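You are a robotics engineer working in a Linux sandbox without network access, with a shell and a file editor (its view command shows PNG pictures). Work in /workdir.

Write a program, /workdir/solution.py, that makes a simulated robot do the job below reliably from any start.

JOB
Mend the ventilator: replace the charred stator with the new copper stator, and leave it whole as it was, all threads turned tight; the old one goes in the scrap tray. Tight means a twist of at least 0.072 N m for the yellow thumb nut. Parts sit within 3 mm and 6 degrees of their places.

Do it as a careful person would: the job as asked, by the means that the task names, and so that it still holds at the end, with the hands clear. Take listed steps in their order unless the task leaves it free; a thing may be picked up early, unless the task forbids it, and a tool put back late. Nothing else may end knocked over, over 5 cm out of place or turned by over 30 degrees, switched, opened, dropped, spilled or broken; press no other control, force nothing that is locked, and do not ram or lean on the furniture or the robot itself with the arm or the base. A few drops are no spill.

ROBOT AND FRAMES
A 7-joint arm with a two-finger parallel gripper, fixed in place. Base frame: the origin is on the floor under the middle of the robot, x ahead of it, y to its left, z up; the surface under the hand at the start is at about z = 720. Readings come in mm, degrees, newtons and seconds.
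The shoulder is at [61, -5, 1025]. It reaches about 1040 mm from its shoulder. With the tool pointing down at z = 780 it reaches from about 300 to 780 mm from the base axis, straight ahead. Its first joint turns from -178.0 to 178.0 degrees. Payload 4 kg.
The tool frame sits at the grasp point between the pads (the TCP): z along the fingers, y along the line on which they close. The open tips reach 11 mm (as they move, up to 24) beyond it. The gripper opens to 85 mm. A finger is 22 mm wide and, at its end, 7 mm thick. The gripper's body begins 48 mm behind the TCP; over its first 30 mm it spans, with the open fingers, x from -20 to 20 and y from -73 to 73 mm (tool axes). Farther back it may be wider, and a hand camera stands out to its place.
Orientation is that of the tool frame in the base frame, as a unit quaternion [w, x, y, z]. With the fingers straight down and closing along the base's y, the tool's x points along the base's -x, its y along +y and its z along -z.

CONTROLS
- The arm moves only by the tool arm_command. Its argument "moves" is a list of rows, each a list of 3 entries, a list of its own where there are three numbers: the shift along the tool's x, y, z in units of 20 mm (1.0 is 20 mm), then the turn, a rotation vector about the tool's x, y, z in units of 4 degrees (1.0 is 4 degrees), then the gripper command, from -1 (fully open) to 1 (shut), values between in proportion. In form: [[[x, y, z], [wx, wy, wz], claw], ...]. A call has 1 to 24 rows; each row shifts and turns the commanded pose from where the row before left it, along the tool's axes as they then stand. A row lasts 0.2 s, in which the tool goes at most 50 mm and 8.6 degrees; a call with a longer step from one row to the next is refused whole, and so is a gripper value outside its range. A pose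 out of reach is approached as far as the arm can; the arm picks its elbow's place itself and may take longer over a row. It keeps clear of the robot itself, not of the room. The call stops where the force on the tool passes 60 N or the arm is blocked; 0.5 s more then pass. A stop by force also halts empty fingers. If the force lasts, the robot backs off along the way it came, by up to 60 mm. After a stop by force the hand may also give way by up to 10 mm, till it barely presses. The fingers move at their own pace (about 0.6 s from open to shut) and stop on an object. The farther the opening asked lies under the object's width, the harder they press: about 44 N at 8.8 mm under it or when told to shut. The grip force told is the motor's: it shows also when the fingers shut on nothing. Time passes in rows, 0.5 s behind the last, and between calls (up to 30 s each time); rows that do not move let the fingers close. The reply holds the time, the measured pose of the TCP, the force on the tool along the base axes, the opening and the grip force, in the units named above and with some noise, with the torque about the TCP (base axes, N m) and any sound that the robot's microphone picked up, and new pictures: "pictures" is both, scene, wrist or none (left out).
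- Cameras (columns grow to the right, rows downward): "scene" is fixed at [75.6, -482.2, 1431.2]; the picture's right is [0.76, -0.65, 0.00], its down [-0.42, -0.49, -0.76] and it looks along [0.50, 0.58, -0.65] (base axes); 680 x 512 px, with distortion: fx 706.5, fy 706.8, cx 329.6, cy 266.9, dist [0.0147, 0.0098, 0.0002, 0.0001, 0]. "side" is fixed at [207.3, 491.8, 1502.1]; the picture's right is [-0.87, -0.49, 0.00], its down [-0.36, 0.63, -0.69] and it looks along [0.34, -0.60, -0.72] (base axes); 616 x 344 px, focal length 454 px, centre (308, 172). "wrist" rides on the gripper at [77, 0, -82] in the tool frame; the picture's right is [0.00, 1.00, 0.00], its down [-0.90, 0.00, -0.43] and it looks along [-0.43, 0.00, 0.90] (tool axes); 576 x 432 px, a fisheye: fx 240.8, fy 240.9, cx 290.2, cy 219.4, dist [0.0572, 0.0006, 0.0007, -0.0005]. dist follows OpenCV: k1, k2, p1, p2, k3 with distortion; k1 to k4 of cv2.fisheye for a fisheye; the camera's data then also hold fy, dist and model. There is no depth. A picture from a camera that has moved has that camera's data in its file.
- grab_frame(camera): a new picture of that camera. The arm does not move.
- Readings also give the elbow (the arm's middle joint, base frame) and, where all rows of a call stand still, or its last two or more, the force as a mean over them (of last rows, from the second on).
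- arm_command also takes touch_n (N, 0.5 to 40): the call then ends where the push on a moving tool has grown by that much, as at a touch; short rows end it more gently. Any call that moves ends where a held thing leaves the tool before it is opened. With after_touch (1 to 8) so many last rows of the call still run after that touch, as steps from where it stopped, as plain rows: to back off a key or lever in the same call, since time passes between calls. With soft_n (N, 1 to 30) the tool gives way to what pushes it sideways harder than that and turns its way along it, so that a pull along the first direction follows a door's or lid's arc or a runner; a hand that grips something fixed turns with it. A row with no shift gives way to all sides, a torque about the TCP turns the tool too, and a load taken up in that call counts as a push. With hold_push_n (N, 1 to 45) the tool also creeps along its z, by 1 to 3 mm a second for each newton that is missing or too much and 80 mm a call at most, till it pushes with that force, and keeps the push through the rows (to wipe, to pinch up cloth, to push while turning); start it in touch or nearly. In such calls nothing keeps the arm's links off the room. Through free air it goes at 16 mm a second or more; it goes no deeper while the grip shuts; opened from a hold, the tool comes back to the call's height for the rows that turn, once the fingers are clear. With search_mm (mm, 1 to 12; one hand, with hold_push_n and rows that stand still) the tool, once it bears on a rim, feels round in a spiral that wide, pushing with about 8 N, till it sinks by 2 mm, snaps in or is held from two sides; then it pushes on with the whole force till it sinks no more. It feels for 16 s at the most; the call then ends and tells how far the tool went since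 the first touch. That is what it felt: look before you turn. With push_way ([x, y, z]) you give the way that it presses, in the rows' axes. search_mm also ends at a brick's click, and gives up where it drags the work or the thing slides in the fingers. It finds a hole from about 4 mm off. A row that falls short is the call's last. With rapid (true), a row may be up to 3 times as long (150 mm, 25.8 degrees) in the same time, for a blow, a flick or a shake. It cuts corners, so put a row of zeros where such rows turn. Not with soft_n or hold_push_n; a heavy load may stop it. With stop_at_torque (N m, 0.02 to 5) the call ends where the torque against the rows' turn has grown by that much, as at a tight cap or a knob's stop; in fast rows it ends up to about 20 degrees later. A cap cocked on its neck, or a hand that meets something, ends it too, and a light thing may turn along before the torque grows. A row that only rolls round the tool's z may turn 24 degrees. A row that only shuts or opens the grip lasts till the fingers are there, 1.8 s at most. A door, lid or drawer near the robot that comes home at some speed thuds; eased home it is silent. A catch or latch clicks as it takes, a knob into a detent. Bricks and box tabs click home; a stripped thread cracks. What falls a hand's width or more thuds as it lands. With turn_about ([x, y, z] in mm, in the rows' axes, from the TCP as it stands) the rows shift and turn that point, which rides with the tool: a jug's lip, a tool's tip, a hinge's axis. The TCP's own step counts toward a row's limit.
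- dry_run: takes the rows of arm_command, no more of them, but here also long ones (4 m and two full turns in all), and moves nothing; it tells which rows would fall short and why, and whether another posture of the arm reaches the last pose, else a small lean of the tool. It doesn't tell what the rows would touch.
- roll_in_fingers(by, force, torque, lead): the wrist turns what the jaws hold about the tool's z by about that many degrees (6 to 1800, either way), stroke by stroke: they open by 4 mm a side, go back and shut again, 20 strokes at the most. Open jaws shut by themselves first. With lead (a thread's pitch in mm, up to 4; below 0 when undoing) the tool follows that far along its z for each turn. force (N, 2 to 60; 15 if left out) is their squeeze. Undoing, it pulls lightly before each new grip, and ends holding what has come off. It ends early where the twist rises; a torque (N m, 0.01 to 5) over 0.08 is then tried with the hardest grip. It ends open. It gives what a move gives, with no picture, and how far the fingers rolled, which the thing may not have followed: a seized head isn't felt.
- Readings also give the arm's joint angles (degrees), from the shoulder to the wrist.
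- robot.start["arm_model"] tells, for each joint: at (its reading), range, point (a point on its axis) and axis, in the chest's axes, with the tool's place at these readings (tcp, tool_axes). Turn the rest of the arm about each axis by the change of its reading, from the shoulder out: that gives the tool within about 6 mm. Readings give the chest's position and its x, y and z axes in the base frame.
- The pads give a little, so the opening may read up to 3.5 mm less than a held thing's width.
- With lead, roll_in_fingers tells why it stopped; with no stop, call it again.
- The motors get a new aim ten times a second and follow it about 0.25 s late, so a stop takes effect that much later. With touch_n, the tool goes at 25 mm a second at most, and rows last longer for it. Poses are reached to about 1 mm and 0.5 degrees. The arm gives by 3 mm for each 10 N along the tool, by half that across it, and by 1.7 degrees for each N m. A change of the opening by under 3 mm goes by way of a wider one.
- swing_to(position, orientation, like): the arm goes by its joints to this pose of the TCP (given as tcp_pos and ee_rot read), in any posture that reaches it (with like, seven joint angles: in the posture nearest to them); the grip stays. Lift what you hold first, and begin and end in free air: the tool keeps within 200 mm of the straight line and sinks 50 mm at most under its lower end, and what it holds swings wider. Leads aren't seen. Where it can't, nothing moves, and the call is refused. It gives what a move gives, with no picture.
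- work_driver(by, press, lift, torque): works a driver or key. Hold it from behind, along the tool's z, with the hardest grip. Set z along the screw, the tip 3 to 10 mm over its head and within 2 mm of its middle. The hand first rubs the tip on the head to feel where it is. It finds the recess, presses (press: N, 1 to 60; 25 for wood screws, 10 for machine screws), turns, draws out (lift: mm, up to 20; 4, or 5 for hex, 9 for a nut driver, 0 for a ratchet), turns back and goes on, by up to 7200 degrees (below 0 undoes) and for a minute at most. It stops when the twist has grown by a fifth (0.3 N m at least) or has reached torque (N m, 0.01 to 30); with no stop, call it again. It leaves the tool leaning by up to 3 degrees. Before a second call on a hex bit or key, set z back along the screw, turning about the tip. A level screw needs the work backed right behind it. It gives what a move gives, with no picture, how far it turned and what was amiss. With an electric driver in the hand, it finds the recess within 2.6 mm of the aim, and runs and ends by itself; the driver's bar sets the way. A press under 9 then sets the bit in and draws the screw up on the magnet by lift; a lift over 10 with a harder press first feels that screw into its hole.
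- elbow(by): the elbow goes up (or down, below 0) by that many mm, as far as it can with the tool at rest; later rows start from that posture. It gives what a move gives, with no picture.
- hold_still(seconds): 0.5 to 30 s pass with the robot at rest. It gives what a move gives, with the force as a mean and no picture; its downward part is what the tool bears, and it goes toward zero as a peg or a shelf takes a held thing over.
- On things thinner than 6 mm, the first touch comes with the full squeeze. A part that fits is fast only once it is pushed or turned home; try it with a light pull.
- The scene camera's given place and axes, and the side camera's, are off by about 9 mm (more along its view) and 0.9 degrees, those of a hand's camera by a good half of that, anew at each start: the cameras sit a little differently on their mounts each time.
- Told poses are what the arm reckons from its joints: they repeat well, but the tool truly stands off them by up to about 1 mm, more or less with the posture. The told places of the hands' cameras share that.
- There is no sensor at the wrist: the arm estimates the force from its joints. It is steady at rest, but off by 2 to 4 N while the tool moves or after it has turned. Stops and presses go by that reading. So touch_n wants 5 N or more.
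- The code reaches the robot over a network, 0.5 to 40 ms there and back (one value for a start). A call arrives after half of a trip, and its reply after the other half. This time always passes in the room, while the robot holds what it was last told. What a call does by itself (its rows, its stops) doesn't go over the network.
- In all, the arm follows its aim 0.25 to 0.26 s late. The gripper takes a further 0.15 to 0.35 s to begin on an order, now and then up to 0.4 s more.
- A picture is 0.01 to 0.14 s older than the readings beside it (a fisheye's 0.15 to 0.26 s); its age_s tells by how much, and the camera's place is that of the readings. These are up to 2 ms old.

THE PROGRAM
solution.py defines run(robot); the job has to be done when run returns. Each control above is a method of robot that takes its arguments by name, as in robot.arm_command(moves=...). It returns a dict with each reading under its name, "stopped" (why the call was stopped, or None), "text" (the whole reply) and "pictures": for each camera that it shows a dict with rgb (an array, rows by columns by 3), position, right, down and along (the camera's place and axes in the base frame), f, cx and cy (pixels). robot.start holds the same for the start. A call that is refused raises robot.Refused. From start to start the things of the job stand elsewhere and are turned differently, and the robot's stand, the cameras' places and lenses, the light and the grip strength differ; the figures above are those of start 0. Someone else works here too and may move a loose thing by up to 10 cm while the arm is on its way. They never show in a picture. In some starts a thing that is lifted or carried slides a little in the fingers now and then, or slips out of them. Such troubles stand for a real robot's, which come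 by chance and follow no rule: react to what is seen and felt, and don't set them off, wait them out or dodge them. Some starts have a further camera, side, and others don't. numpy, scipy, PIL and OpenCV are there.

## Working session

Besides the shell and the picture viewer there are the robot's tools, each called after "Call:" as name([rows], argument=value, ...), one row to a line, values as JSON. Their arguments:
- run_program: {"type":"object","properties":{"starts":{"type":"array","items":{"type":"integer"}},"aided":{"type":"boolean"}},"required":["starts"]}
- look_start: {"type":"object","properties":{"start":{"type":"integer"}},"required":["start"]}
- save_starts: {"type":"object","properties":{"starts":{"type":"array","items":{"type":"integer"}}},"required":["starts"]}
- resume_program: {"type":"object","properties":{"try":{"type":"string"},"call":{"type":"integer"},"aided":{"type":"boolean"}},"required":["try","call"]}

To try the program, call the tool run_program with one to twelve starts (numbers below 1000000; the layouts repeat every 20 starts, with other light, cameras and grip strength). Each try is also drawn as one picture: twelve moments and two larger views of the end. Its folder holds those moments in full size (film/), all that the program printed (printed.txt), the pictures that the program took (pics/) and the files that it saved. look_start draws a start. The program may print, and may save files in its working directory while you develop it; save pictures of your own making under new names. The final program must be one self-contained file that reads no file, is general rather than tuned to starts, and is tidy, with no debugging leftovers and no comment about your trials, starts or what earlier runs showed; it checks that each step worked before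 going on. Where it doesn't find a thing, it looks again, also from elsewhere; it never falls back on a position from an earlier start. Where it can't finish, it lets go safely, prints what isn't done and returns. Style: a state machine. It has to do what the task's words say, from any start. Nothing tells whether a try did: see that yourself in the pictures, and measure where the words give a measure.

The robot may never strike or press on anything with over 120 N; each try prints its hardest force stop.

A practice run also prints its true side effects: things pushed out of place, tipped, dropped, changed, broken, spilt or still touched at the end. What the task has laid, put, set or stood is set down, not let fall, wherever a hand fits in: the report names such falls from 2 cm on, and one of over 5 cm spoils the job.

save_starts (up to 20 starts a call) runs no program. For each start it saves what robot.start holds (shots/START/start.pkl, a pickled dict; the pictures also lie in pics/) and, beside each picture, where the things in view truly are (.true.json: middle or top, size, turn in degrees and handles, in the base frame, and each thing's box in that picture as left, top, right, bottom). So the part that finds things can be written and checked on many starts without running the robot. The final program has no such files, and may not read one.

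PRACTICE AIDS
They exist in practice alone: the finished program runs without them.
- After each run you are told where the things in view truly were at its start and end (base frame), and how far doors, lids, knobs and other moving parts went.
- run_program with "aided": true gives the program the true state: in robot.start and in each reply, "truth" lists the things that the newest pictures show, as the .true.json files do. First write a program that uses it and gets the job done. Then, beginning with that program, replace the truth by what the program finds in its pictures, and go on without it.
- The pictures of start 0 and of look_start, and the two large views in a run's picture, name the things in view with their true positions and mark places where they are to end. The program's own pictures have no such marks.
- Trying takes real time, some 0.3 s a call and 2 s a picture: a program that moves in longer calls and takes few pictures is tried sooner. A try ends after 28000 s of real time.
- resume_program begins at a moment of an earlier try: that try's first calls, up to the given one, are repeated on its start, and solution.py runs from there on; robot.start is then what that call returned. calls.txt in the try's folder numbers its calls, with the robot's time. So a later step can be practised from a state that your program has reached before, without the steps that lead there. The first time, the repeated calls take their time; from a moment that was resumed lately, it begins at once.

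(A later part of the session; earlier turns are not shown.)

View /workdir/v/a.png

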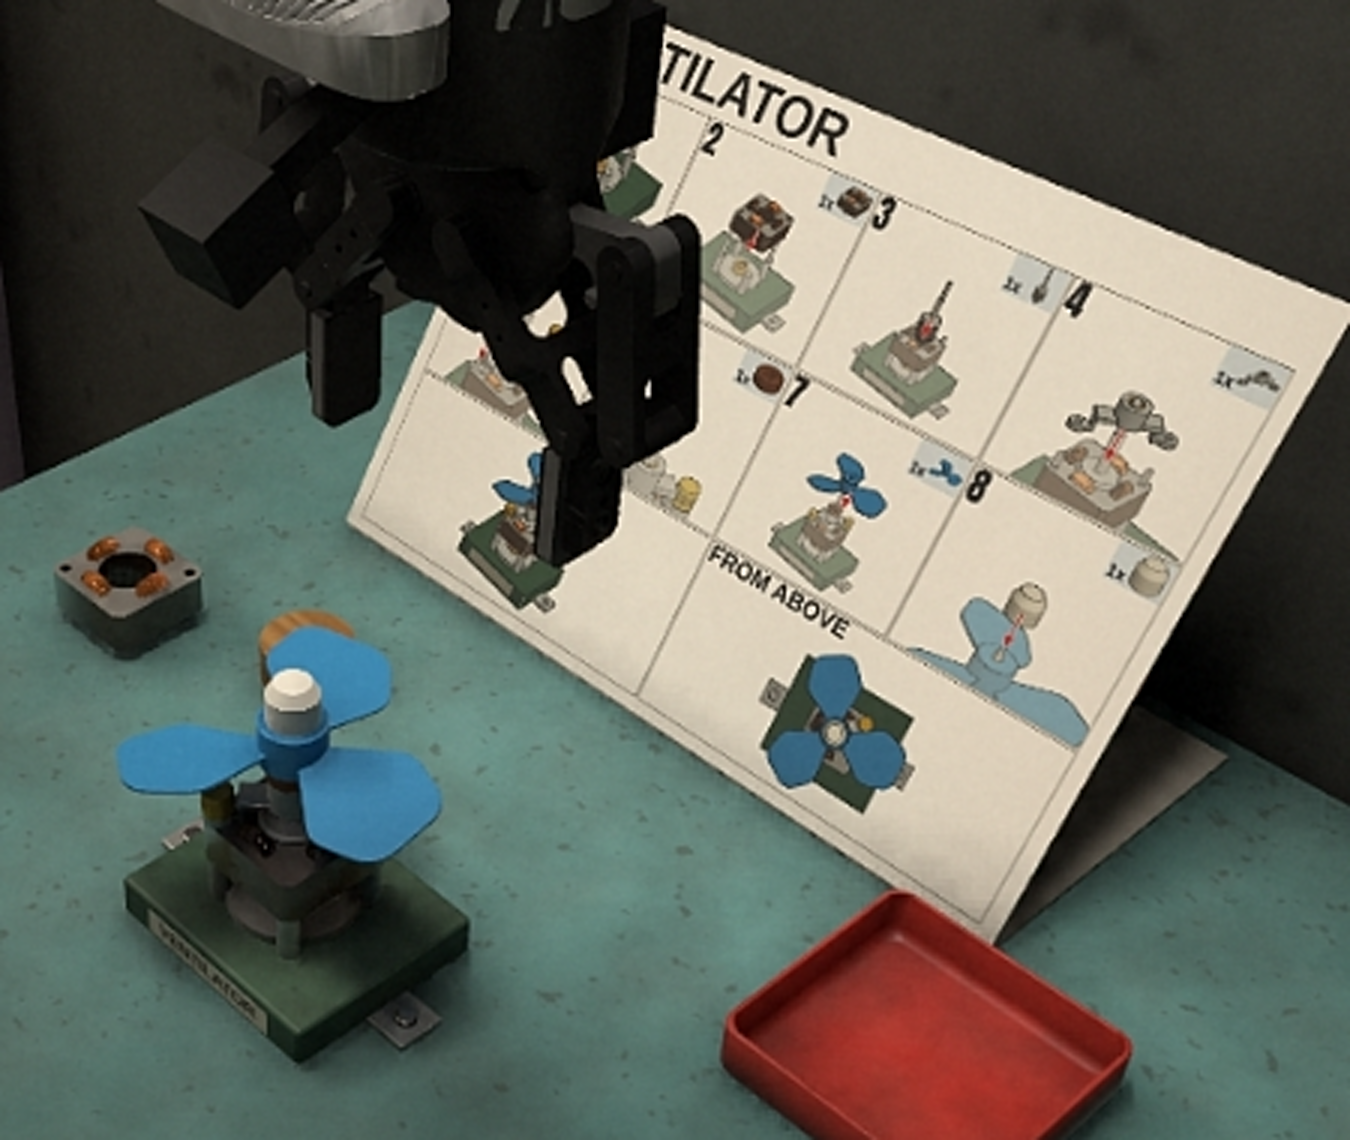

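View /workdir/v/ov0.png

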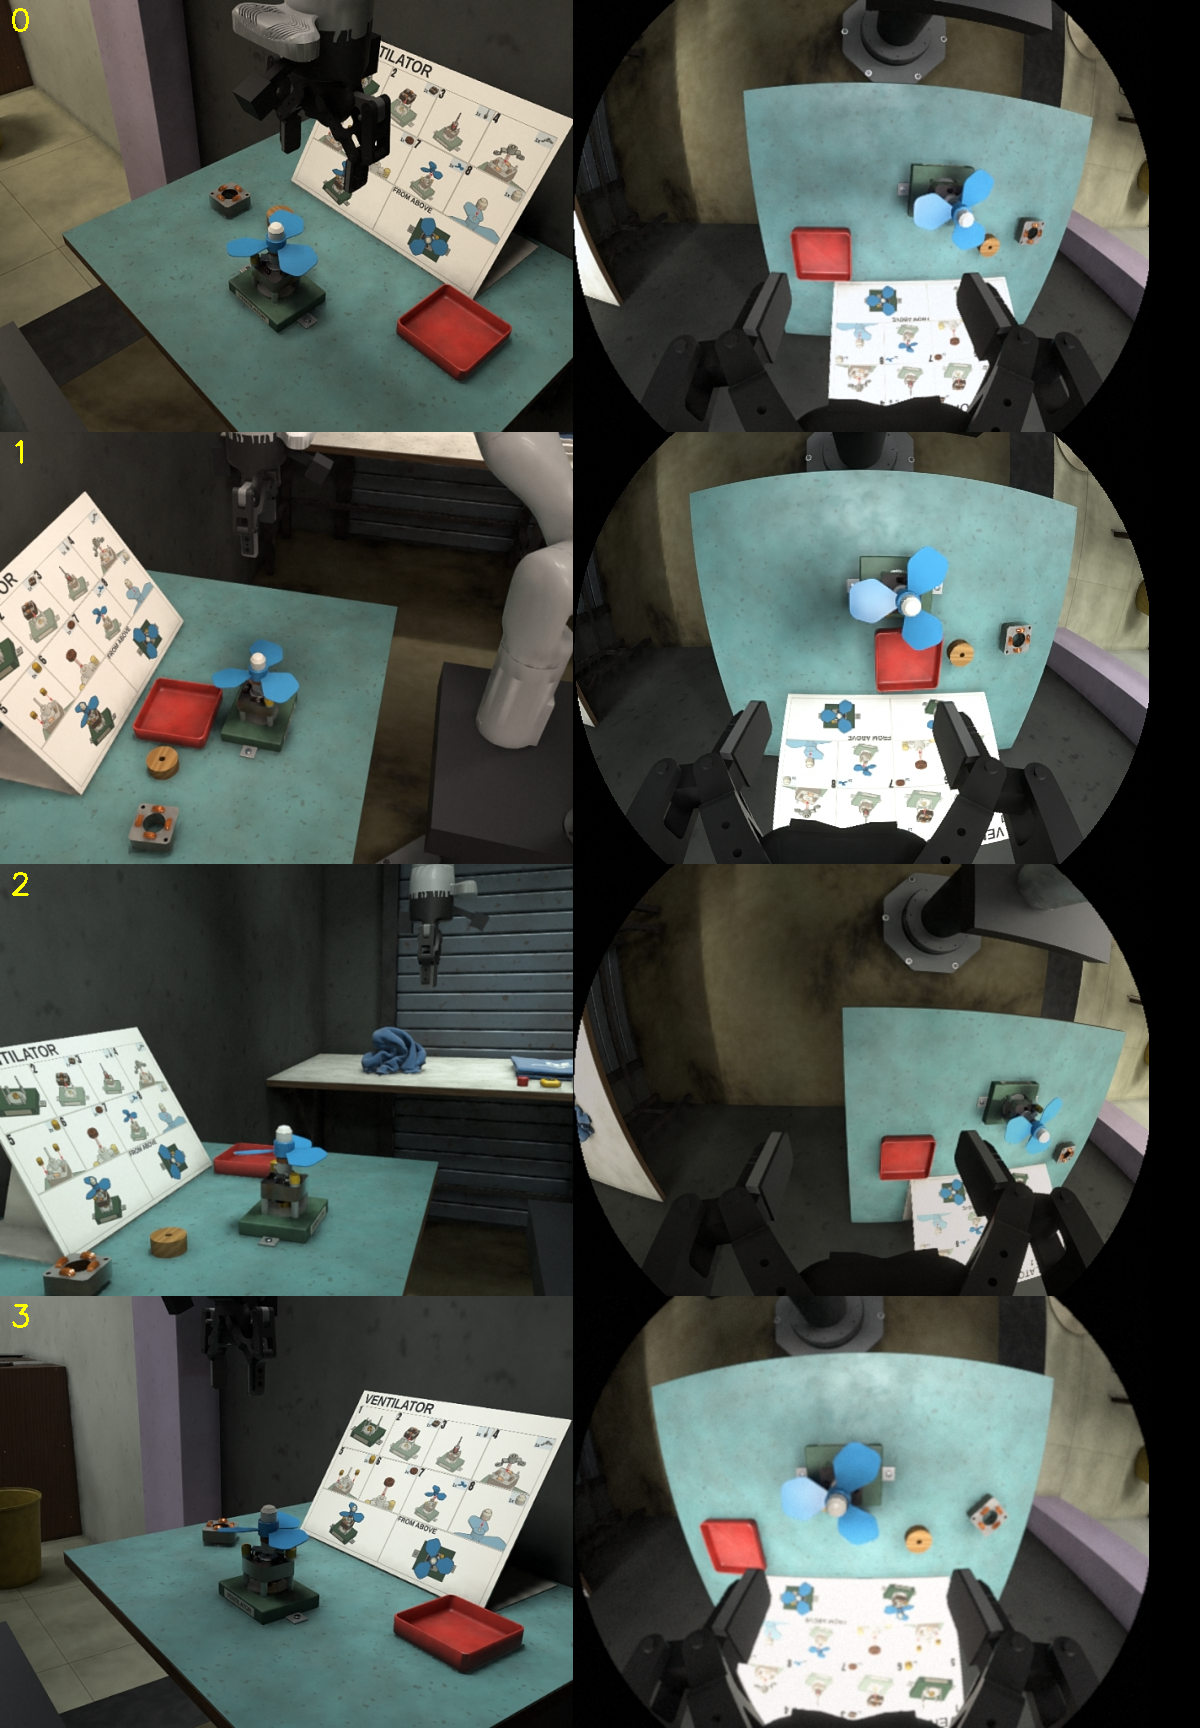

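```bash
cd /workdir; python3 -c "
import pickle,json,glob
import numpy as np, cv2
ims=[]
for s in range(4,20):
    d=pickle.load(open(f'shots/{s}/start.pkl','rb'))
    b=d['pictures']['wrist']['rgb'].copy()
    p=d['pictures']['wrist']
    print(s,b.shape,p['f'],p['cx'],p['cy'],p['dist'],np.round(p['position']-np.array(d['tcp_pos']),1),p['along'], d['pictures']['scene']['rgb'].shape, d['pictures']['scene']['f'])
    b=cv2.resize(b,(384,288),interpolation=cv2.INTER_AREA)
    cv2.putText(b,str(s),(10,30),0,1,(255,255,0),2)
    ims.append(b)
cv2.imwrite('v/a.png',np.vstack([np.hstack(ims[i:i+4]) for i in range(0,16,4)])[:,:,::-1])
"
```

```text
4 (432, 576, 3) 240.8 290.2 219.4 [ 0.0572  0.0006  0.0007 -0.0005] [-77.2  -0.1  82. ] [ 4.307e-01 -5.000e-04 -9.025e-01] (512, 680, 3) 692.2
5 (432, 576, 3) 240.8 290.2 219.4 [ 0.0572  0.0006  0.0007 -0.0005] [-78.5   0.6  80.9] [ 4.301e-01 -2.000e-04 -9.028e-01] (512, 680, 3) 706.5
6 (432, 576, 3) 240.8 290.2 219.4 [ 0.0572  0.0006  0.0007 -0.0005] [-76.6  -0.1  81.8] [ 4.316e-01  8.000e-04 -9.020e-01] (512, 680, 3) 706.5
7 (432, 576, 3) 240.8 290.2 219.4 [ 0.0572  0.0006  0.0007 -0.0005] [-77.    0.3  81.9] [ 4.294e-01 -3.000e-04 -9.031e-01] (512, 680, 3) 706.5
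8 (432, 576, 3) 240.8 290.2 219.4 [ 0.0572  0.0006  0.0007 -0.0005] [-77.    0.5  81.7] [ 0.4304  0.     -0.9027] (512, 680, 3) 697.6
9 (432, 576, 3) 240.8 290.2 219.4 [ 0.0572  0.0006  0.0007 -0.0005] [-76.9  -0.1  81.5] [ 0.4314 -0.0019 -0.9022] (512, 680, 3) 706.5
10 (432, 576, 3) 240.8 290.2 219.4 [ 0.0572  0.0006  0.0007 -0.0005] [-76.9   0.3  81.9] [ 0.4302 -0.001  -0.9027] (512, 680, 3) 651.5
11 (432, 576, 3) 240.8 290.2 219.4 [ 0.0572  0.0006  0.0007 -0.0005] [-76.6   0.6  82.1] [ 0.4303 -0.001  -0.9027] (512, 680, 3) 647.6
12 (432, 576, 3) 240.8 290.2 219.4 [ 0.0572  0.0006  0.0007 -0.0005] [-76.4   0.1  81.7] [ 4.327e-01 -5.000e-04 -9.015e-01] (512, 680, 3) 687.8
13 (432, 576, 3) 240.8 290.2 219.4 [ 0.0572  0.0006  0.0007 -0.0005] [-77.1   0.5  81.7] [ 0.4305  0.0011 -0.9026] (512, 680, 3) 706.5
14 (432, 576, 3) 240.8 290.2 219.4 [ 0.0572  0.0006  0.0007 -0.0005] [-77.1  -0.4  81.8] [ 4.308e-01 -6.000e-04 -9.025e-01] (512, 680, 3) 706.5
15 (432, 576, 3) 240.8 290.2 219.4 [ 0.0572  0.0006  0.0007 -0.0005] [-77.    0.2  81.9] [ 4.302e-01 -2.000e-04 -9.028e-01] (512, 680, 3) 681.2
16 (432, 576, 3) 240.8 290.2 219.4 [ 0.0572  0.0006  0.0007 -0.0005] [-76.4  -0.2  81.9] [ 4.304e-01 -6.000e-04 -9.026e-01] (512, 680, 3) 706.5
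17 (432, 576, 3) 240.8 290.2 219.4 [ 0.0572  0.0006  0.0007 -0.0005] [-77.1  -0.3  81.8] [ 0.4292  0.0012 -0.9031] (512, 680, 3) 706.5
18 (432, 576, 3) 240.8 290.2 219.4 [ 0.0572  0.0006  0.0007 -0.0005] [-77.2  -0.1  81.7] [ 0.4298  0.0024 -0.9029] (512, 680, 3) 657.5
19 (432, 576, 3) 240.8 290.2 219.4 [ 0.0572  0.0006  0.0007 -0.0005] [-77.2  -0.1  81.7] [ 0.4303  0.0014 -0.9027] (512, 680, 3) 706.5
```

View /workdir/v/a.png

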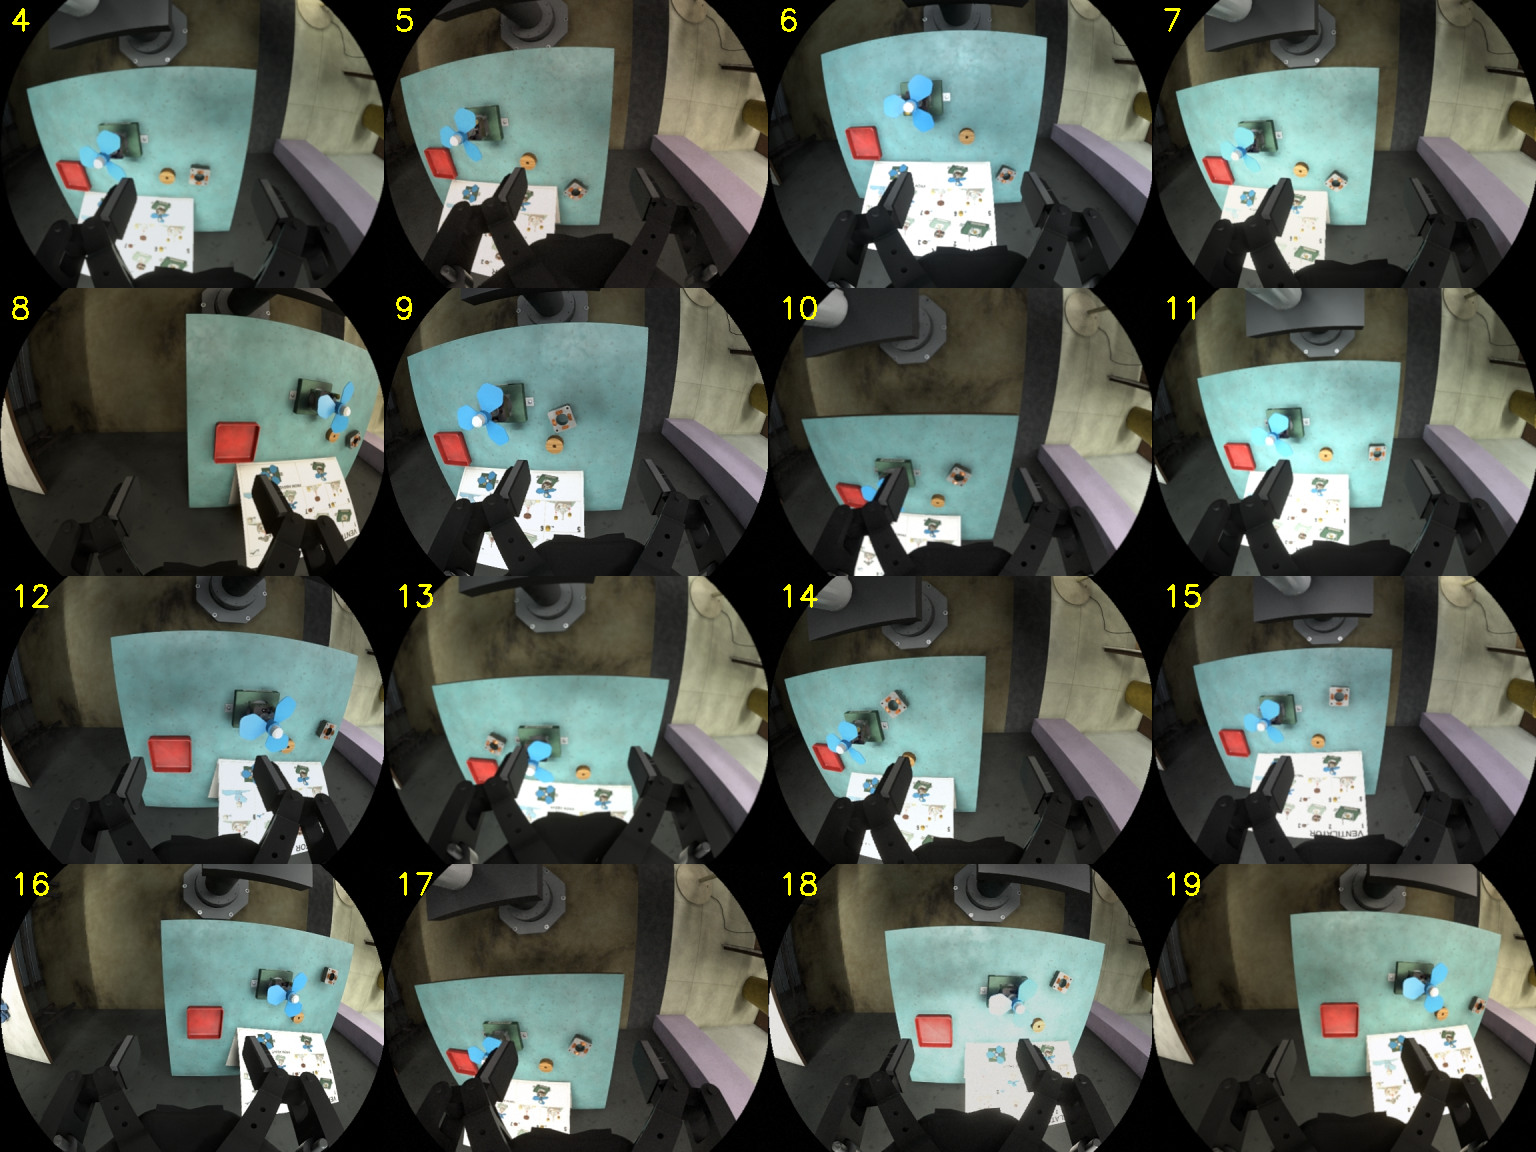

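```bash
cd /workdir; cat > lib0.py <<'EOF'
import numpy as np, cv2, pickle
from scipy.spatial.transform import Rotation as Rot

def quat_R(q):
    return Rot.from_quat([q[1],q[2],q[3],q[0]]).as_matrix()
DOWN=np.array([[-1.,0,0],[0,1,0],[0,0,-1]])
def Rz(d): return Rot.from_euler('z',d,degrees=True).as_matrix()
def Ry(d): return Rot.from_euler('y',d,degrees=True).as_matrix()
def Rx(d): return Rot.from_euler('x',d,degrees=True).as_matrix()
def ori(yaw=0,pitch=0): return Rz(yaw)@Ry(-pitch)@DOWN
def claw(w): return float(np.clip(1-2*w/85.,-1,1))
class Arm:
    def __init__(s,robot):
        s.r=robot; s.last=robot.start; s.g=claw(robot.start['grip_width']); s.n=0; s.log=[]
        if robot.start['grasp_force']>3: s.g=1.0
    @property
    def p(s): return np.array(s.last['tcp_pos'],float)
    @property
    def R(s): return quat_R(s.last['ee_rot'])
    def note(s,tag,r):
        s.last=r
        R=s.R
        print(f"{tag:10s} t={r['time_s']:.1f} p={r['tcp_pos']} yaw={np.degrees(np.arctan2(-R[1,0],-R[0,0])):.1f} F={r['force']} T={r['wrist_torque']} w={r['grip_width']} gf={r['grasp_force']} j7={r['joint angles'][6]} stop={r['stopped']}")
        known=('time_s','tcp_pos','ee_rot','force:','wrist_torque','grip_width','grasp_force','joint angles','elbow','chest')
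        for l in r['text'].split('\n'):
            if not l.startswith(known): print('      |',l[:400])
        return r
    def rows(s,p,R,step=40,g=None,rstep=8):
        p0,R0=s.p,s.R
        w=Rot.from_matrix(R0.T@R).as_rotvec()
        n=int(max(1,np.ceil(np.linalg.norm(p-p0)/step),np.ceil(np.degrees(np.linalg.norm(w))/rstep)))
        out=[];Rk=R0
        for k in range(n):
            out.append([(Rk.T@(p-p0)/n/20).tolist(),(np.degrees(w)/n/4).tolist(),s.g])
            Rk=Rk@Rot.from_rotvec(w/n).as_matrix()
        return out
    def go(s,p,R=None,step=40,w=None,tag='go',still=0,**kw):
        if w is not None: s.g=claw(w)
        R=s.R if R is None else R
        rows=s.rows(np.array(p,float),R,step)+[[[0,0,0],[0,0,0],s.g]]*still
        while rows:
            r=s.r.arm_command(moves=rows[:24],**kw); rows=rows[24:]
            s.note(tag,r)
            if r['stopped']: break
        return r
    def grip(s,w,**kw):
        s.g=claw(w)
        return s.note('grip',s.r.arm_command(moves=[[[0,0,0],[0,0,0],s.g]],**kw))
    def pic(s,name,cam='wrist'):
        r=s.r.grab_frame(camera=cam)
        d=dict(r['pictures'][cam]); d['tcp']=s.last['tcp_pos']; d['q']=s.last['ee_rot']; d['truth']=r.get('truth'); d['w']=s.last['grip_width']
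        pickle.dump(d,open(f'{name}.pkl','wb'))
        return r
def truth(r,name):
    return [t for t in r['truth'] if t['name']==name] if isinstance(r['truth'],list) else [t for t in r['truth']['things'] if t['name']==name]
EOF
cat > e1.py <<'EOF'
def run(robot):
    a=Arm(robot)
    print(type(robot.start['truth']), str(robot.start['truth'])[:300])
    print([m for m in dir(robot) if not m.startswith('_')])
    C=np.array(truth(robot.start,'white nose cap')[0]['centre']); C[2]=0
    def look(name,tgt,dist,yaw,pitch):
        R=ori(yaw,pitch)
        al=R@np.array([-0.43,0,0.903]); cam=np.array(tgt)-dist*al
        p=cam-R@np.array([77,0,-82])
        a.go([a.p[0],a.p[1],max(a.p[2],950)])
        a.go([p[0],p[1],max(p[2],950)],R)
        a.go(p,R,still=2)
        r=a.pic(name)
        return r
    r=look('l1',C+[270,-100,900],210,0,25)
    print({k:v for k,v in r.items() if k not in('pictures','truth')})
    look('l2',C+[270,100,900],210,0,25)
    look('l3',C+[250,0,830],210,0,25)
    look('v1',C+[0,0,800],190,0,0)
    look('v2',C+[0,0,800],190,0,45)
    look('v3',C+[0,0,800],190,-60,45)
    look('v4',C+[0,0,800],190,60,45)
    S=np.array(truth(robot.start,'copper stator')[0]['centre'])
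    look('s1',S,150,0,0)
    look('s2',S,150,0,35)
    look('r1',C+[120,130,731],150,0,0)
    a.go([450,0,1000],ori())
EOF
cat lib0.py e1.py > solution.py
```

```text
(no output)
```

Call:
run_program(starts=[0], aided=true)

```text
start 0: the program ran to its end; ended at 48 s after 41 calls; force stops 0; side effects: none; picture: runs/002_start0/film.png
truly, at the start (base frame, mm): copper stator middle [581.0, 241.0, 739.0], turned -89.0 degrees; small rotor middle [500.0, 15.0, 799.0], turned -90.0 degrees; bearing bridge middle [500.0, 15.0, 801.0], turned -90.0 degrees; brown oil collar middle [500.0, 15.0, 818.0], turned -90.0 degrees; blue impeller middle [500.0, 4.0, 835.0], turned -90.0 degrees; yellow thumb nut middle [477.0, 38.0, 799.0], turned -90.0 degrees; white nose cap middle [500.0, 15.0, 857.0], turned -90.0 degrees; charred stator middle [500.0, 15.0, 777.0], turned -90.0 degrees; scrap top [640.0, -215.0, 724.0], turned -90.0 degrees; scrap tray middle [640.0, -215.0, 734.0], turned -90.0 degrees
truly, at the end (base frame, mm): copper stator middle [581.0, 241.0, 739.0], turned -89.0 degrees; small rotor middle [500.0, 15.0, 799.0], turned -90.0 degrees; bearing bridge middle [500.0, 15.0, 801.0], turned -90.0 degrees; brown oil collar middle [500.0, 15.0, 818.0], turned -90.0 degrees; blue impeller middle [500.0, 4.0, 835.0], turned -90.0 degrees; yellow thumb nut middle [477.0, 38.0, 799.0], turned -90.0 degrees; white nose cap middle [500.0, 15.0, 857.0], turned -90.0 degrees; charred stator middle [500.0, 15.0, 777.0], turned -90.0 degrees; scrap top [640.0, -215.0, 724.0], turned -90.0 degrees; rotor rest middle [620.0, 145.0, 731.0], turned -90.0 degrees; scrap tray middle [640.0, -215.0, 734.0], turned -90.0 degrees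; ventilator leaflet middle [814.0, 15.0, 853.0], turned -90.0 degrees
 at the shoulder); short by 5.0 mm and 4.0 degrees)
      | joints allow a turn about the tool's z of: [70.0, -280.0]
go         t=31.1 p=[465.2, 21.1, 949.7] yaw=-6.7 F=[0.0, 1.4, -0.4] T=[-0.19, -0.14, -0.21] w=85.0 gf=0.0 j7=-102.0 stop=None
      | out of reach, approached as far as the arm can: row 1 (row 1: joint 4, 6 at its end (1 is at the shoulder); short by 11.0 mm and 7.0 degrees)
      | joints allow a turn about the tool's z of: [70.0, -270.0]
go         t=31.9 p=[466.4, 21.4, 950.6] yaw=-6.6 F=[0.0, 0.5, -0.7] T=[-0.01, -0.15, -0.1] w=85.0 gf=0.1 j7=-102.1 stop=None
      | joints allow a turn about the tool's z of: [70.0, -270.0]
go         t=34.1 p=[593.7, 240.4, 949.6] yaw=-0.2 F=[0.4, -0.2, 0.4] T=[0.0, -0.06, 0.15] w=85.0 gf=0.0 j7=-166.7 stop=None
      | joints allow a turn about the tool's z of: [10.0, -360.0]
go         t=35.8 p=[592.9, 241.6, 792.1] yaw=-0.1 F=[-0.1, -1.7, 0.5] T=[0.35, -0.03, 0.15] w=85.0 gf=0.0 j7=-161.2 stop=None
      | mean force: [-0.03, -1.44, -0.38]
      | joints allow a turn about the tool's z of: [10.0, -360.0]
go         t=37.2 p=[593.0, 241.0, 950.8] yaw=-0.1 F=[0.5, 0.1, 0.8] T=[0.04, -0.01, -0.1] w=85.0 gf=0.0 j7=-166.6 stop=None
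      | joints allow a turn about the tool's z of: [10.0, -360.0]
go         t=38.7 p=[560.9, 240.8, 949.6] yaw=-0.0 F=[0.2, 0.3, -0.2] T=[-0.11, -0.12, 0.05] w=85.0 gf=0.2 j7=-147.3 stop=None
      | joints allow a turn about the tool's z of: [20.0, -320.0]
go         t=40.5 p=[560.4, 241.7, 789.3] yaw=-0.0 F=[0.9, 0.3, 0.8] T=[0.13, 0.0, -0.06] w=85.0 gf=0.1 j7=-142.6 stop=None
      | mean force: [1.16, 0.56, 0.42]
      | joints allow a turn about the tool's z of: [130.0, -340.0]
go         t=42.2 p=[560.0, 240.9, 950.7] yaw=-0.0 F=[0.9, 1.2, -1.0] T=[-0.07, -0.06, -0.14] w=85.0 gf=0.1 j7=-147.4 stop=None
      | joints allow a turn about the tool's z of: [20.0, -320.0]
go         t=43.9 p=[633.2, 145.7, 949.8] yaw=0.2 F=[0.2, 0.8, 0.3] T=[0.0, 0.04, -0.01] w=85.0 gf=0.1 j7=-157.8 stop=None
      | joints allow a turn about the tool's z of: [20.0, -360.0]
go         t=46.0 p=[632.7, 145.1, 783.9] yaw=-0.3 F=[0.5, -0.9, 0.0] T=[0.25, -0.15, -0.02] w=85.0 gf=0.0 j7=-152.2 stop=None
      | mean force: [0.61, -0.97, -0.26]
      | joints allow a turn about the tool's z of: [20.0, -360.0]
go         t=48.2 p=[450.1, -0.1, 1000.3] yaw=0.3 F=[0.0, 0.1, 0.6] T=[0.12, 0.02, -0.25] w=85.0 gf=0.0 j7=-121.8 stop=None
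      | joints allow a turn about the tool's z of: [60.0, -350.0]
```

```bash
cd /workdir; ls runs/002_start0 runs/002_start0/* | head -70 | tr '\n' ' '; head -c 5000 runs/002_start0/printed.txt; grep -n "out of reach" runs/002_start0/printed.txt | cut -c1-200
```

```text
runs/002_start0/calls.txt runs/002_start0/film.png runs/002_start0/l1.pkl runs/002_start0/l2.pkl runs/002_start0/l3.pkl runs/002_start0/printed.txt runs/002_start0/r1.pkl runs/002_start0/s1.pkl runs/002_start0/s2.pkl runs/002_start0/solution.py runs/002_start0/v1.pkl runs/002_start0/v2.pkl runs/002_start0/v3.pkl runs/002_start0/v4.pkl  runs/002_start0: calls.txt film film.png l1.pkl l2.pkl l3.pkl pics printed.txt r1.pkl s1.pkl s2.pkl solution.py v1.pkl v2.pkl v3.pkl v4.pkl  runs/002_start0/film: 00_0s.png 01_5s.png 02_11s.png 03_11s.png 04_18s.png 05_23s.png 06_28s.png 07_34s.png 08_40s.png 09_40s.png 10_46s.png 11_48s.png  runs/002_start0/pics: 000_scene.json 000_scene.png 000_side.json 000_side.png 000_wrist.json 000_wrist.png 004_wrist.json 004_wrist.png 009_wrist.json 009_wrist.png 014_wrist.json 014_wrist.png 018_wrist.json 018_wrist.png 024_wrist.json 024_wrist.png 028_wrist.json 028_wrist.png 033_wrist.json 033_wrist.png 038_wrist.json 038_wrist.png <class 'list'> [{'name': 'copper stator', 'centre': [581.0, 241.0, 739.0], 'size': [58.0, 58.0, 38.0], 'yaw': -89.0, 'tilt': 0, 'foot_top_z': [720.0, 758.0]}, {'name': 'small rotor', 'centre': [500.0, 15.0, 799.0], 'size': [30.0, 30.0, 105.0], 'yaw': -90.0, 'tilt': 0, 'foot_top_z': [747.0, 852.0]}, {'name': 'beari
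['Refused', 'start']
go         t=1.3 p=[442.4, -124.9, 1074.0] yaw=-0.0 F=[0.2, -0.3, -0.1] T=[0.16, 0.02, -0.06] w=85.0 gf=0.0 j7=-151.6 stop=None
      | mean force: [0.22, -0.32, 0.05]
      | joints allow a turn about the tool's z of: [70.0, -340.0]
go         t=3.4 p=[712.4, -85.1, 992.8] yaw=0.0 F=[0.9, 0.6, 1.1] T=[-0.12, 0.13, -0.3] w=85.0 gf=0.1 j7=-150.0 stop=None
      | joints allow a turn about the tool's z of: [40.0, -360.0]
go         t=4.5 p=[712.2, -84.5, 990.6] yaw=0.2 F=[1.2, 0.1, 0.8] T=[-0.09, 0.22, -0.03] w=85.0 gf=0.0 j7=-149.2 stop=None
      | mean force: [1.32, 0.25, 0.72]
      | joints allow a turn about the tool's z of: [40.0, -360.0]
{'stopped': None, 'text': 'taken', 'taken': ''}
go         t=5.3 p=[712.2, -84.5, 990.6] yaw=0.2 F=[1.2, 0.1, 0.6] T=[-0.07, 0.27, -0.11] w=85.0 gf=0.0 j7=-149.2 stop=None
      | mean force: [1.22, 0.06, 0.72]
      | joints allow a turn about the tool's z of: [40.0, -360.0]
go         t=6.9 p=[712.7, 114.8, 993.7] yaw=-0.3 F=[0.2, -0.8, -0.9] T=[0.11, -0.2, 0.12] w=85.0 gf=0.1 j7=-170.7 stop=None
      | joints allow a turn about the tool's z of: [20.0, -360.0]
go         t=8.0 p=[712.9, 115.0, 991.3] yaw=-0.2 F=[0.8, 0.0, -0.8] T=[0.01, -0.07, -0.12] w=85.0 gf=0.1 j7=-170.4 stop=None
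      | mean force: [0.53, -0.22, -0.82]
      | joints allow a turn about the tool's z of: [20.0, -360.0]
go         t=8.8 p=[712.9, 115.0, 991.4] yaw=-0.2 F=[0.7, 0.2, -0.7] T=[0.04, -0.09, -0.08] w=85.0 gf=0.1 j7=-170.4 stop=None
      | mean force: [0.7, 0.07, -0.66]
      | joints allow a turn about the tool's z of: [20.0, -360.0]
go         t=9.9 p=[691.9, 15.8, 950.7] yaw=-0.0 F=[0.5, 1.4, -0.2] T=[-0.09, -0.05, -0.01] w=85.0 gf=0.1 j7=-154.9 stop=None
      | joints allow a turn about the tool's z of: [40.0, -360.0]
go         t=11.1 p=[692.3, 13.8, 922.1] yaw=0.1 F=[0.1, 0.1, -0.7] T=[0.08, -0.2, 0.09] w=85.0 gf=0.0 j7=-152.6 stop=None
      | mean force: [0.3, 0.2, -1.1]
      | joints allow a turn about the tool's z of: [40.0, -360.0]
go         t=11.8 p=[693.0, 14.4, 949.8] yaw=0.2 F=[-0.8, 0.4, -0.8] T=[0.03, -0.38, -0.06] w=85.0 gf=0.2 j7=-154.7 stop=None
      | joints allow a turn about the tool's z of: [40.0, -360.0]
go         t=13.4 p=[495.4, 14.3, 951.2] yaw=-0.0 F=[0.6, 0.2, -0.3] T=[0.03, -0.03, 0.05] w=85.0 gf=0.1 j7=-161.3 stop=None
      | joints allow a turn about the tool's z of: [60.0, -360.0]
go         t=14.7 p=[495.0, 14.3, 888.7] yaw=-0.0 F=[-0.1, -1.3, 0.5] T=[0.22, -0.14, -0.17] w=85.0 gf=0.1 j7=-157.2 stop=None
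      | mean force: [-0.07, -1.0, -0.21]
      | joints allow a turn about the tool's z of: [50.0, -360.0]
go         t=15.7 p=[494.5, 14.1, 950.3] yaw=-0.0 F=[-0.7, -0.5, -0.6] T=[0.23, -0.08, -0.09] w=85.0 gf=0.1 j7=-161.1 stop=None
      | joints allow a turn about the tool's z of: [60.0, -360.0]
go         t=17.6 p=[448.6, 14.7, 949.2] yaw=0.1 F=[0.3, 0.8, -0.9] T=[-0.02, -0.17, -0.06] w=85.0 gf=0.0 j7=-176.5 stop=None
      | out of reach, approached as far as the arm can: row 5 (row 5: joint 7 at its end (1 is at the shoulder); short by 5.0 mm and 3.0 degrees)
      | joints allow a turn about the tool's z of: [70.0, -360.0]
go         t=22.7 p=[445.6, 14.1, 929.6] yaw=-0.0 F=[0.6, 0.5, 0.1] T=[0.14, 0.04, 0.1] w=85.0 gf=0.2 j7=-85.9 stop=None
      | out of reach, approached as far as the arm can: row 1 (row 1: joint 4 at its end (1 is at the shoulder); short by 10.0 mm and 1.0 degrees)
      | joints allow a turn about the tool's z of: [160.0, -260.0]
go         t=23.5 p=[446.8, 14.5, 950.0] yaw=-0.0 F=[-0.2, 0.3, -1.2] T=[-0.02, -0.15, -0.3] w=85.0 gf=0.1 j7=-93.2 stop=None
      | joints allow a turn about the tool's z of: [80.0, -270.0]
go         t=26.8 p=[462.2, 63.2, 949.9] yaw=-51.0 F=[-2.5, 1.1, -0.3] T=[0.02, -0.33, 0.11] w=85.0 gf=0.0 j7=-175.3 stop=None
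      | out of reach, approached as far as the arm can: row 8 (row 8: joint 6, 7 at its end (1 is at the shoulder); short by 8.0 mm and 7.0 degrees)
      | joints allow a turn about the tool's z of: [0.0, -360.0]
go         t=27.6 p=[462.2, 63.1, 948.6] yaw=-50.9 F=[-2.3, 1.5, 0.1] T=[-0.09, -0.23, 0.13] w=85.0 gf=0.0 j7=-175.3 stop=None
      | out of reach, approached as far as the arm can: row 1 (row 1: joint 6, 7 at its end (1 is at the shoulder); short by 28.0 mm and 3.0 degrees)
      | joints allow a turn about the tool's z of: [0.0, -360.0]
go         t=28.3 p=[462.4, 63.2, 949.5] yaw=-50.8 F=[-2.6, 1.4, 0.0] T=[-0.11, -0.36, 0.18] w=85.0 gf=0.1 j7=-175.2 stop=None
      | joints allow a turn about the tool's z of: [0.0, -360.0]
go         t=30.4 p=[464.7, 21.9, 950.5] yaw=-7.7 F=[0.0, 1.0, -0.9] T=[0.0, -0.09, -0.14] w=85.0 gf=0.0 j7=-138:      | out of reach, approached as far as the arm can: row 5 (row 5: joint 7 at its end (1 is at the shoulder); short by 5.0 mm and 3.0 degrees)
41:      | out of reach, approached as far as the arm can: row 1 (row 1: joint 4 at its end (1 is at the shoulder); short by 10.0 mm and 1.0 degrees)
46:      | out of reach, approached as far as the arm can: row 8 (row 8: joint 6, 7 at its end (1 is at the shoulder); short by 8.0 mm and 7.0 degrees)
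49:      | out of reach, approached as far as the arm can: row 1 (row 1: joint 6, 7 at its end (1 is at the shoulder); short by 28.0 mm and 3.0 degrees)
54:      | out of reach, approached as far as the arm can: row 6 (row 6: joint 4, 6 at its end (1 is at the shoulder); short by 5.0 mm and 4.0 degrees)
57:      | out of reach, approached as far as the arm can: row 1 (row 1: joint 4, 6 at its end (1 is at the shoulder); short by 11.0 mm and 7.0 degrees)
```

```bash
cd /workdir; cat > show.py <<'EOF'
import sys,pickle,cv2,numpy as np
# usage: show.py out cols scale x0,y0,x1,y1 files...
out,cols,sc=sys.argv[1],int(sys.argv[2]),float(sys.argv[3]); x0,y0,x1,y1=map(int,sys.argv[4].split(','))
ims=[]
for f in sys.argv[5:]:
    im=pickle.load(open(f,'rb'))['rgb'] if f.endswith('pkl') else cv2.imread(f)[:,:,::-1]
    im=np.ascontiguousarray(im[y0:y1,x0:x1]); 
    import os
    if os.environ.get('ROT'): im=np.ascontiguousarray(im[::-1,::-1])
    if os.environ.get('GAM'): im=(255*(im/255.)**float(os.environ['GAM'])).astype(np.uint8)
    im=cv2.resize(im,None,fx=sc,fy=sc,interpolation=cv2.INTER_CUBIC if sc>1 else cv2.INTER_AREA)
    cv2.putText(im,'/'.join(f.split('/')[1:])[-30:],(4,14),0,0.45,(255,255,0),1)
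    ims.append(im)
H=max(i.shape[0] for i in ims); W=max(i.shape[1] for i in ims)
ims=[np.pad(i,((0,H-i.shape[0]),(0,W-i.shape[1]),(0,0))) for i in ims]
while len(ims)%cols: ims.append(np.zeros_like(ims[0]))
cv2.imwrite(out,np.vstack([np.hstack(ims[i:i+cols]) for i in range(0,len(ims),cols)])[:,:,::-1])
EOF
R=runs/002_start0; ROT=1 GAM=2 python3 show.py v/a.png 2 2.2 110,70,470,370 $R/l2.pkl $R/l1.pkl; python3 show.py v/b.png 3 2.2 180,110,400,330 $R/v1.pkl $R/v2.pkl $R/v3.pkl $R/s1.pkl $R/s2.pkl $R/r1.pkl
```

```text
(no output)
```

View /workdir/v/a.png

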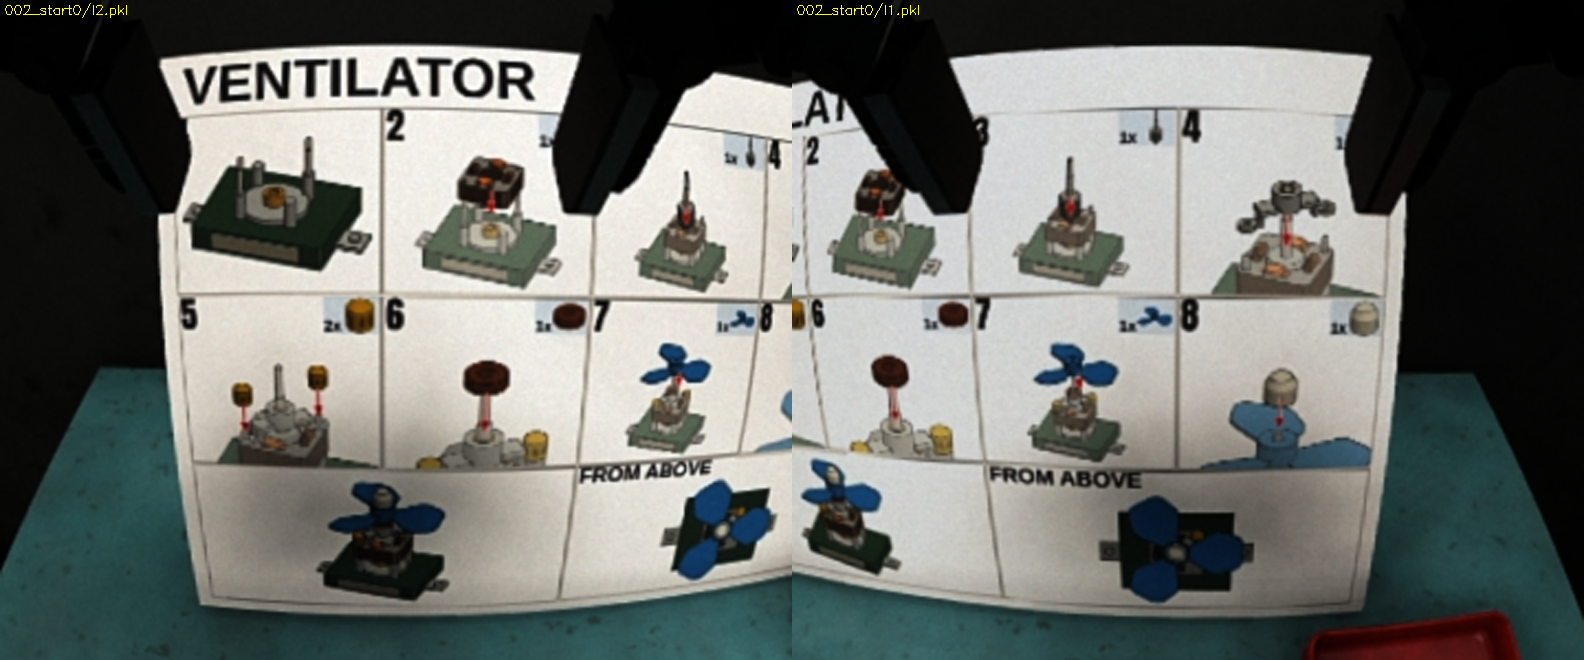

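View /workdir/v/b.png

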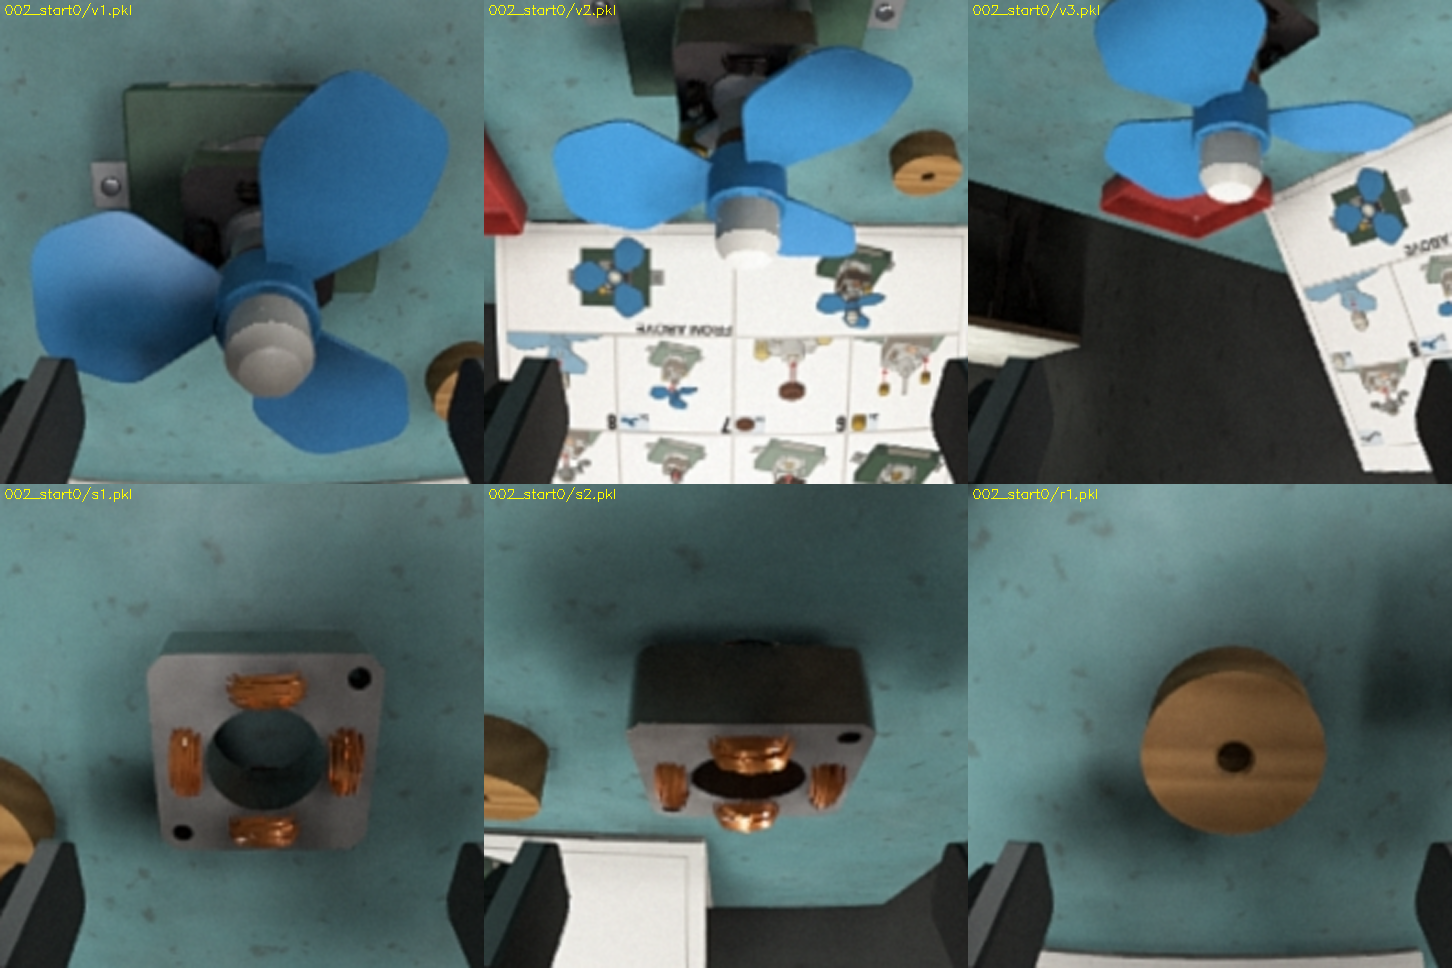

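```bash
cd /workdir; cat > e2.py <<'EOF'
def run(robot):
    a=Arm(robot)
    C=np.array(truth(robot.start,'white nose cap')[0]['centre']); C[2]=0
    import io,contextlib
    def rel(d,still=0,w=(0,0,0)):
        r=robot.arm_command(moves=[[(a.R.T@np.array(d)/20).tolist(),list(w),a.g]]+[[[0,0,0],[0,0,0],a.g]]*still)
        a.last=r; print(d,still,r['tcp_pos'],r['ee_rot'],r['force'],r['time_s'])
    a.go(C+[0,0,950],ori(90))
    for i in range(3): rel([0,0,0])
    for i in range(6): rel([0.3,0,0])
    for i in range(6): rel([-0.3,0,0])
    for i in range(4): rel([0,0.5,0])
    for i in range(4): rel([0,-0.5,0],3)
    for i in range(4): rel([0,0,-0.5])
    for i in range(3): rel([3,0,0])
    for i in range(3): rel([-3,0,0])
    for i in range(3): rel([0,3,0])
    for i in range(3): rel([0,-3,0])
    for i in range(4): rel([0,0,0],0,(0.05,0,0))
    for i in range(4): rel([0,0,0],0,(-0.05,0,0))
    print(robot.dry_run(moves=[[[0,0,1],[0,0,0],-1]])['text'])
EOF
cat lib0.py e2.py > solution.py
```

```text
(no output)
```

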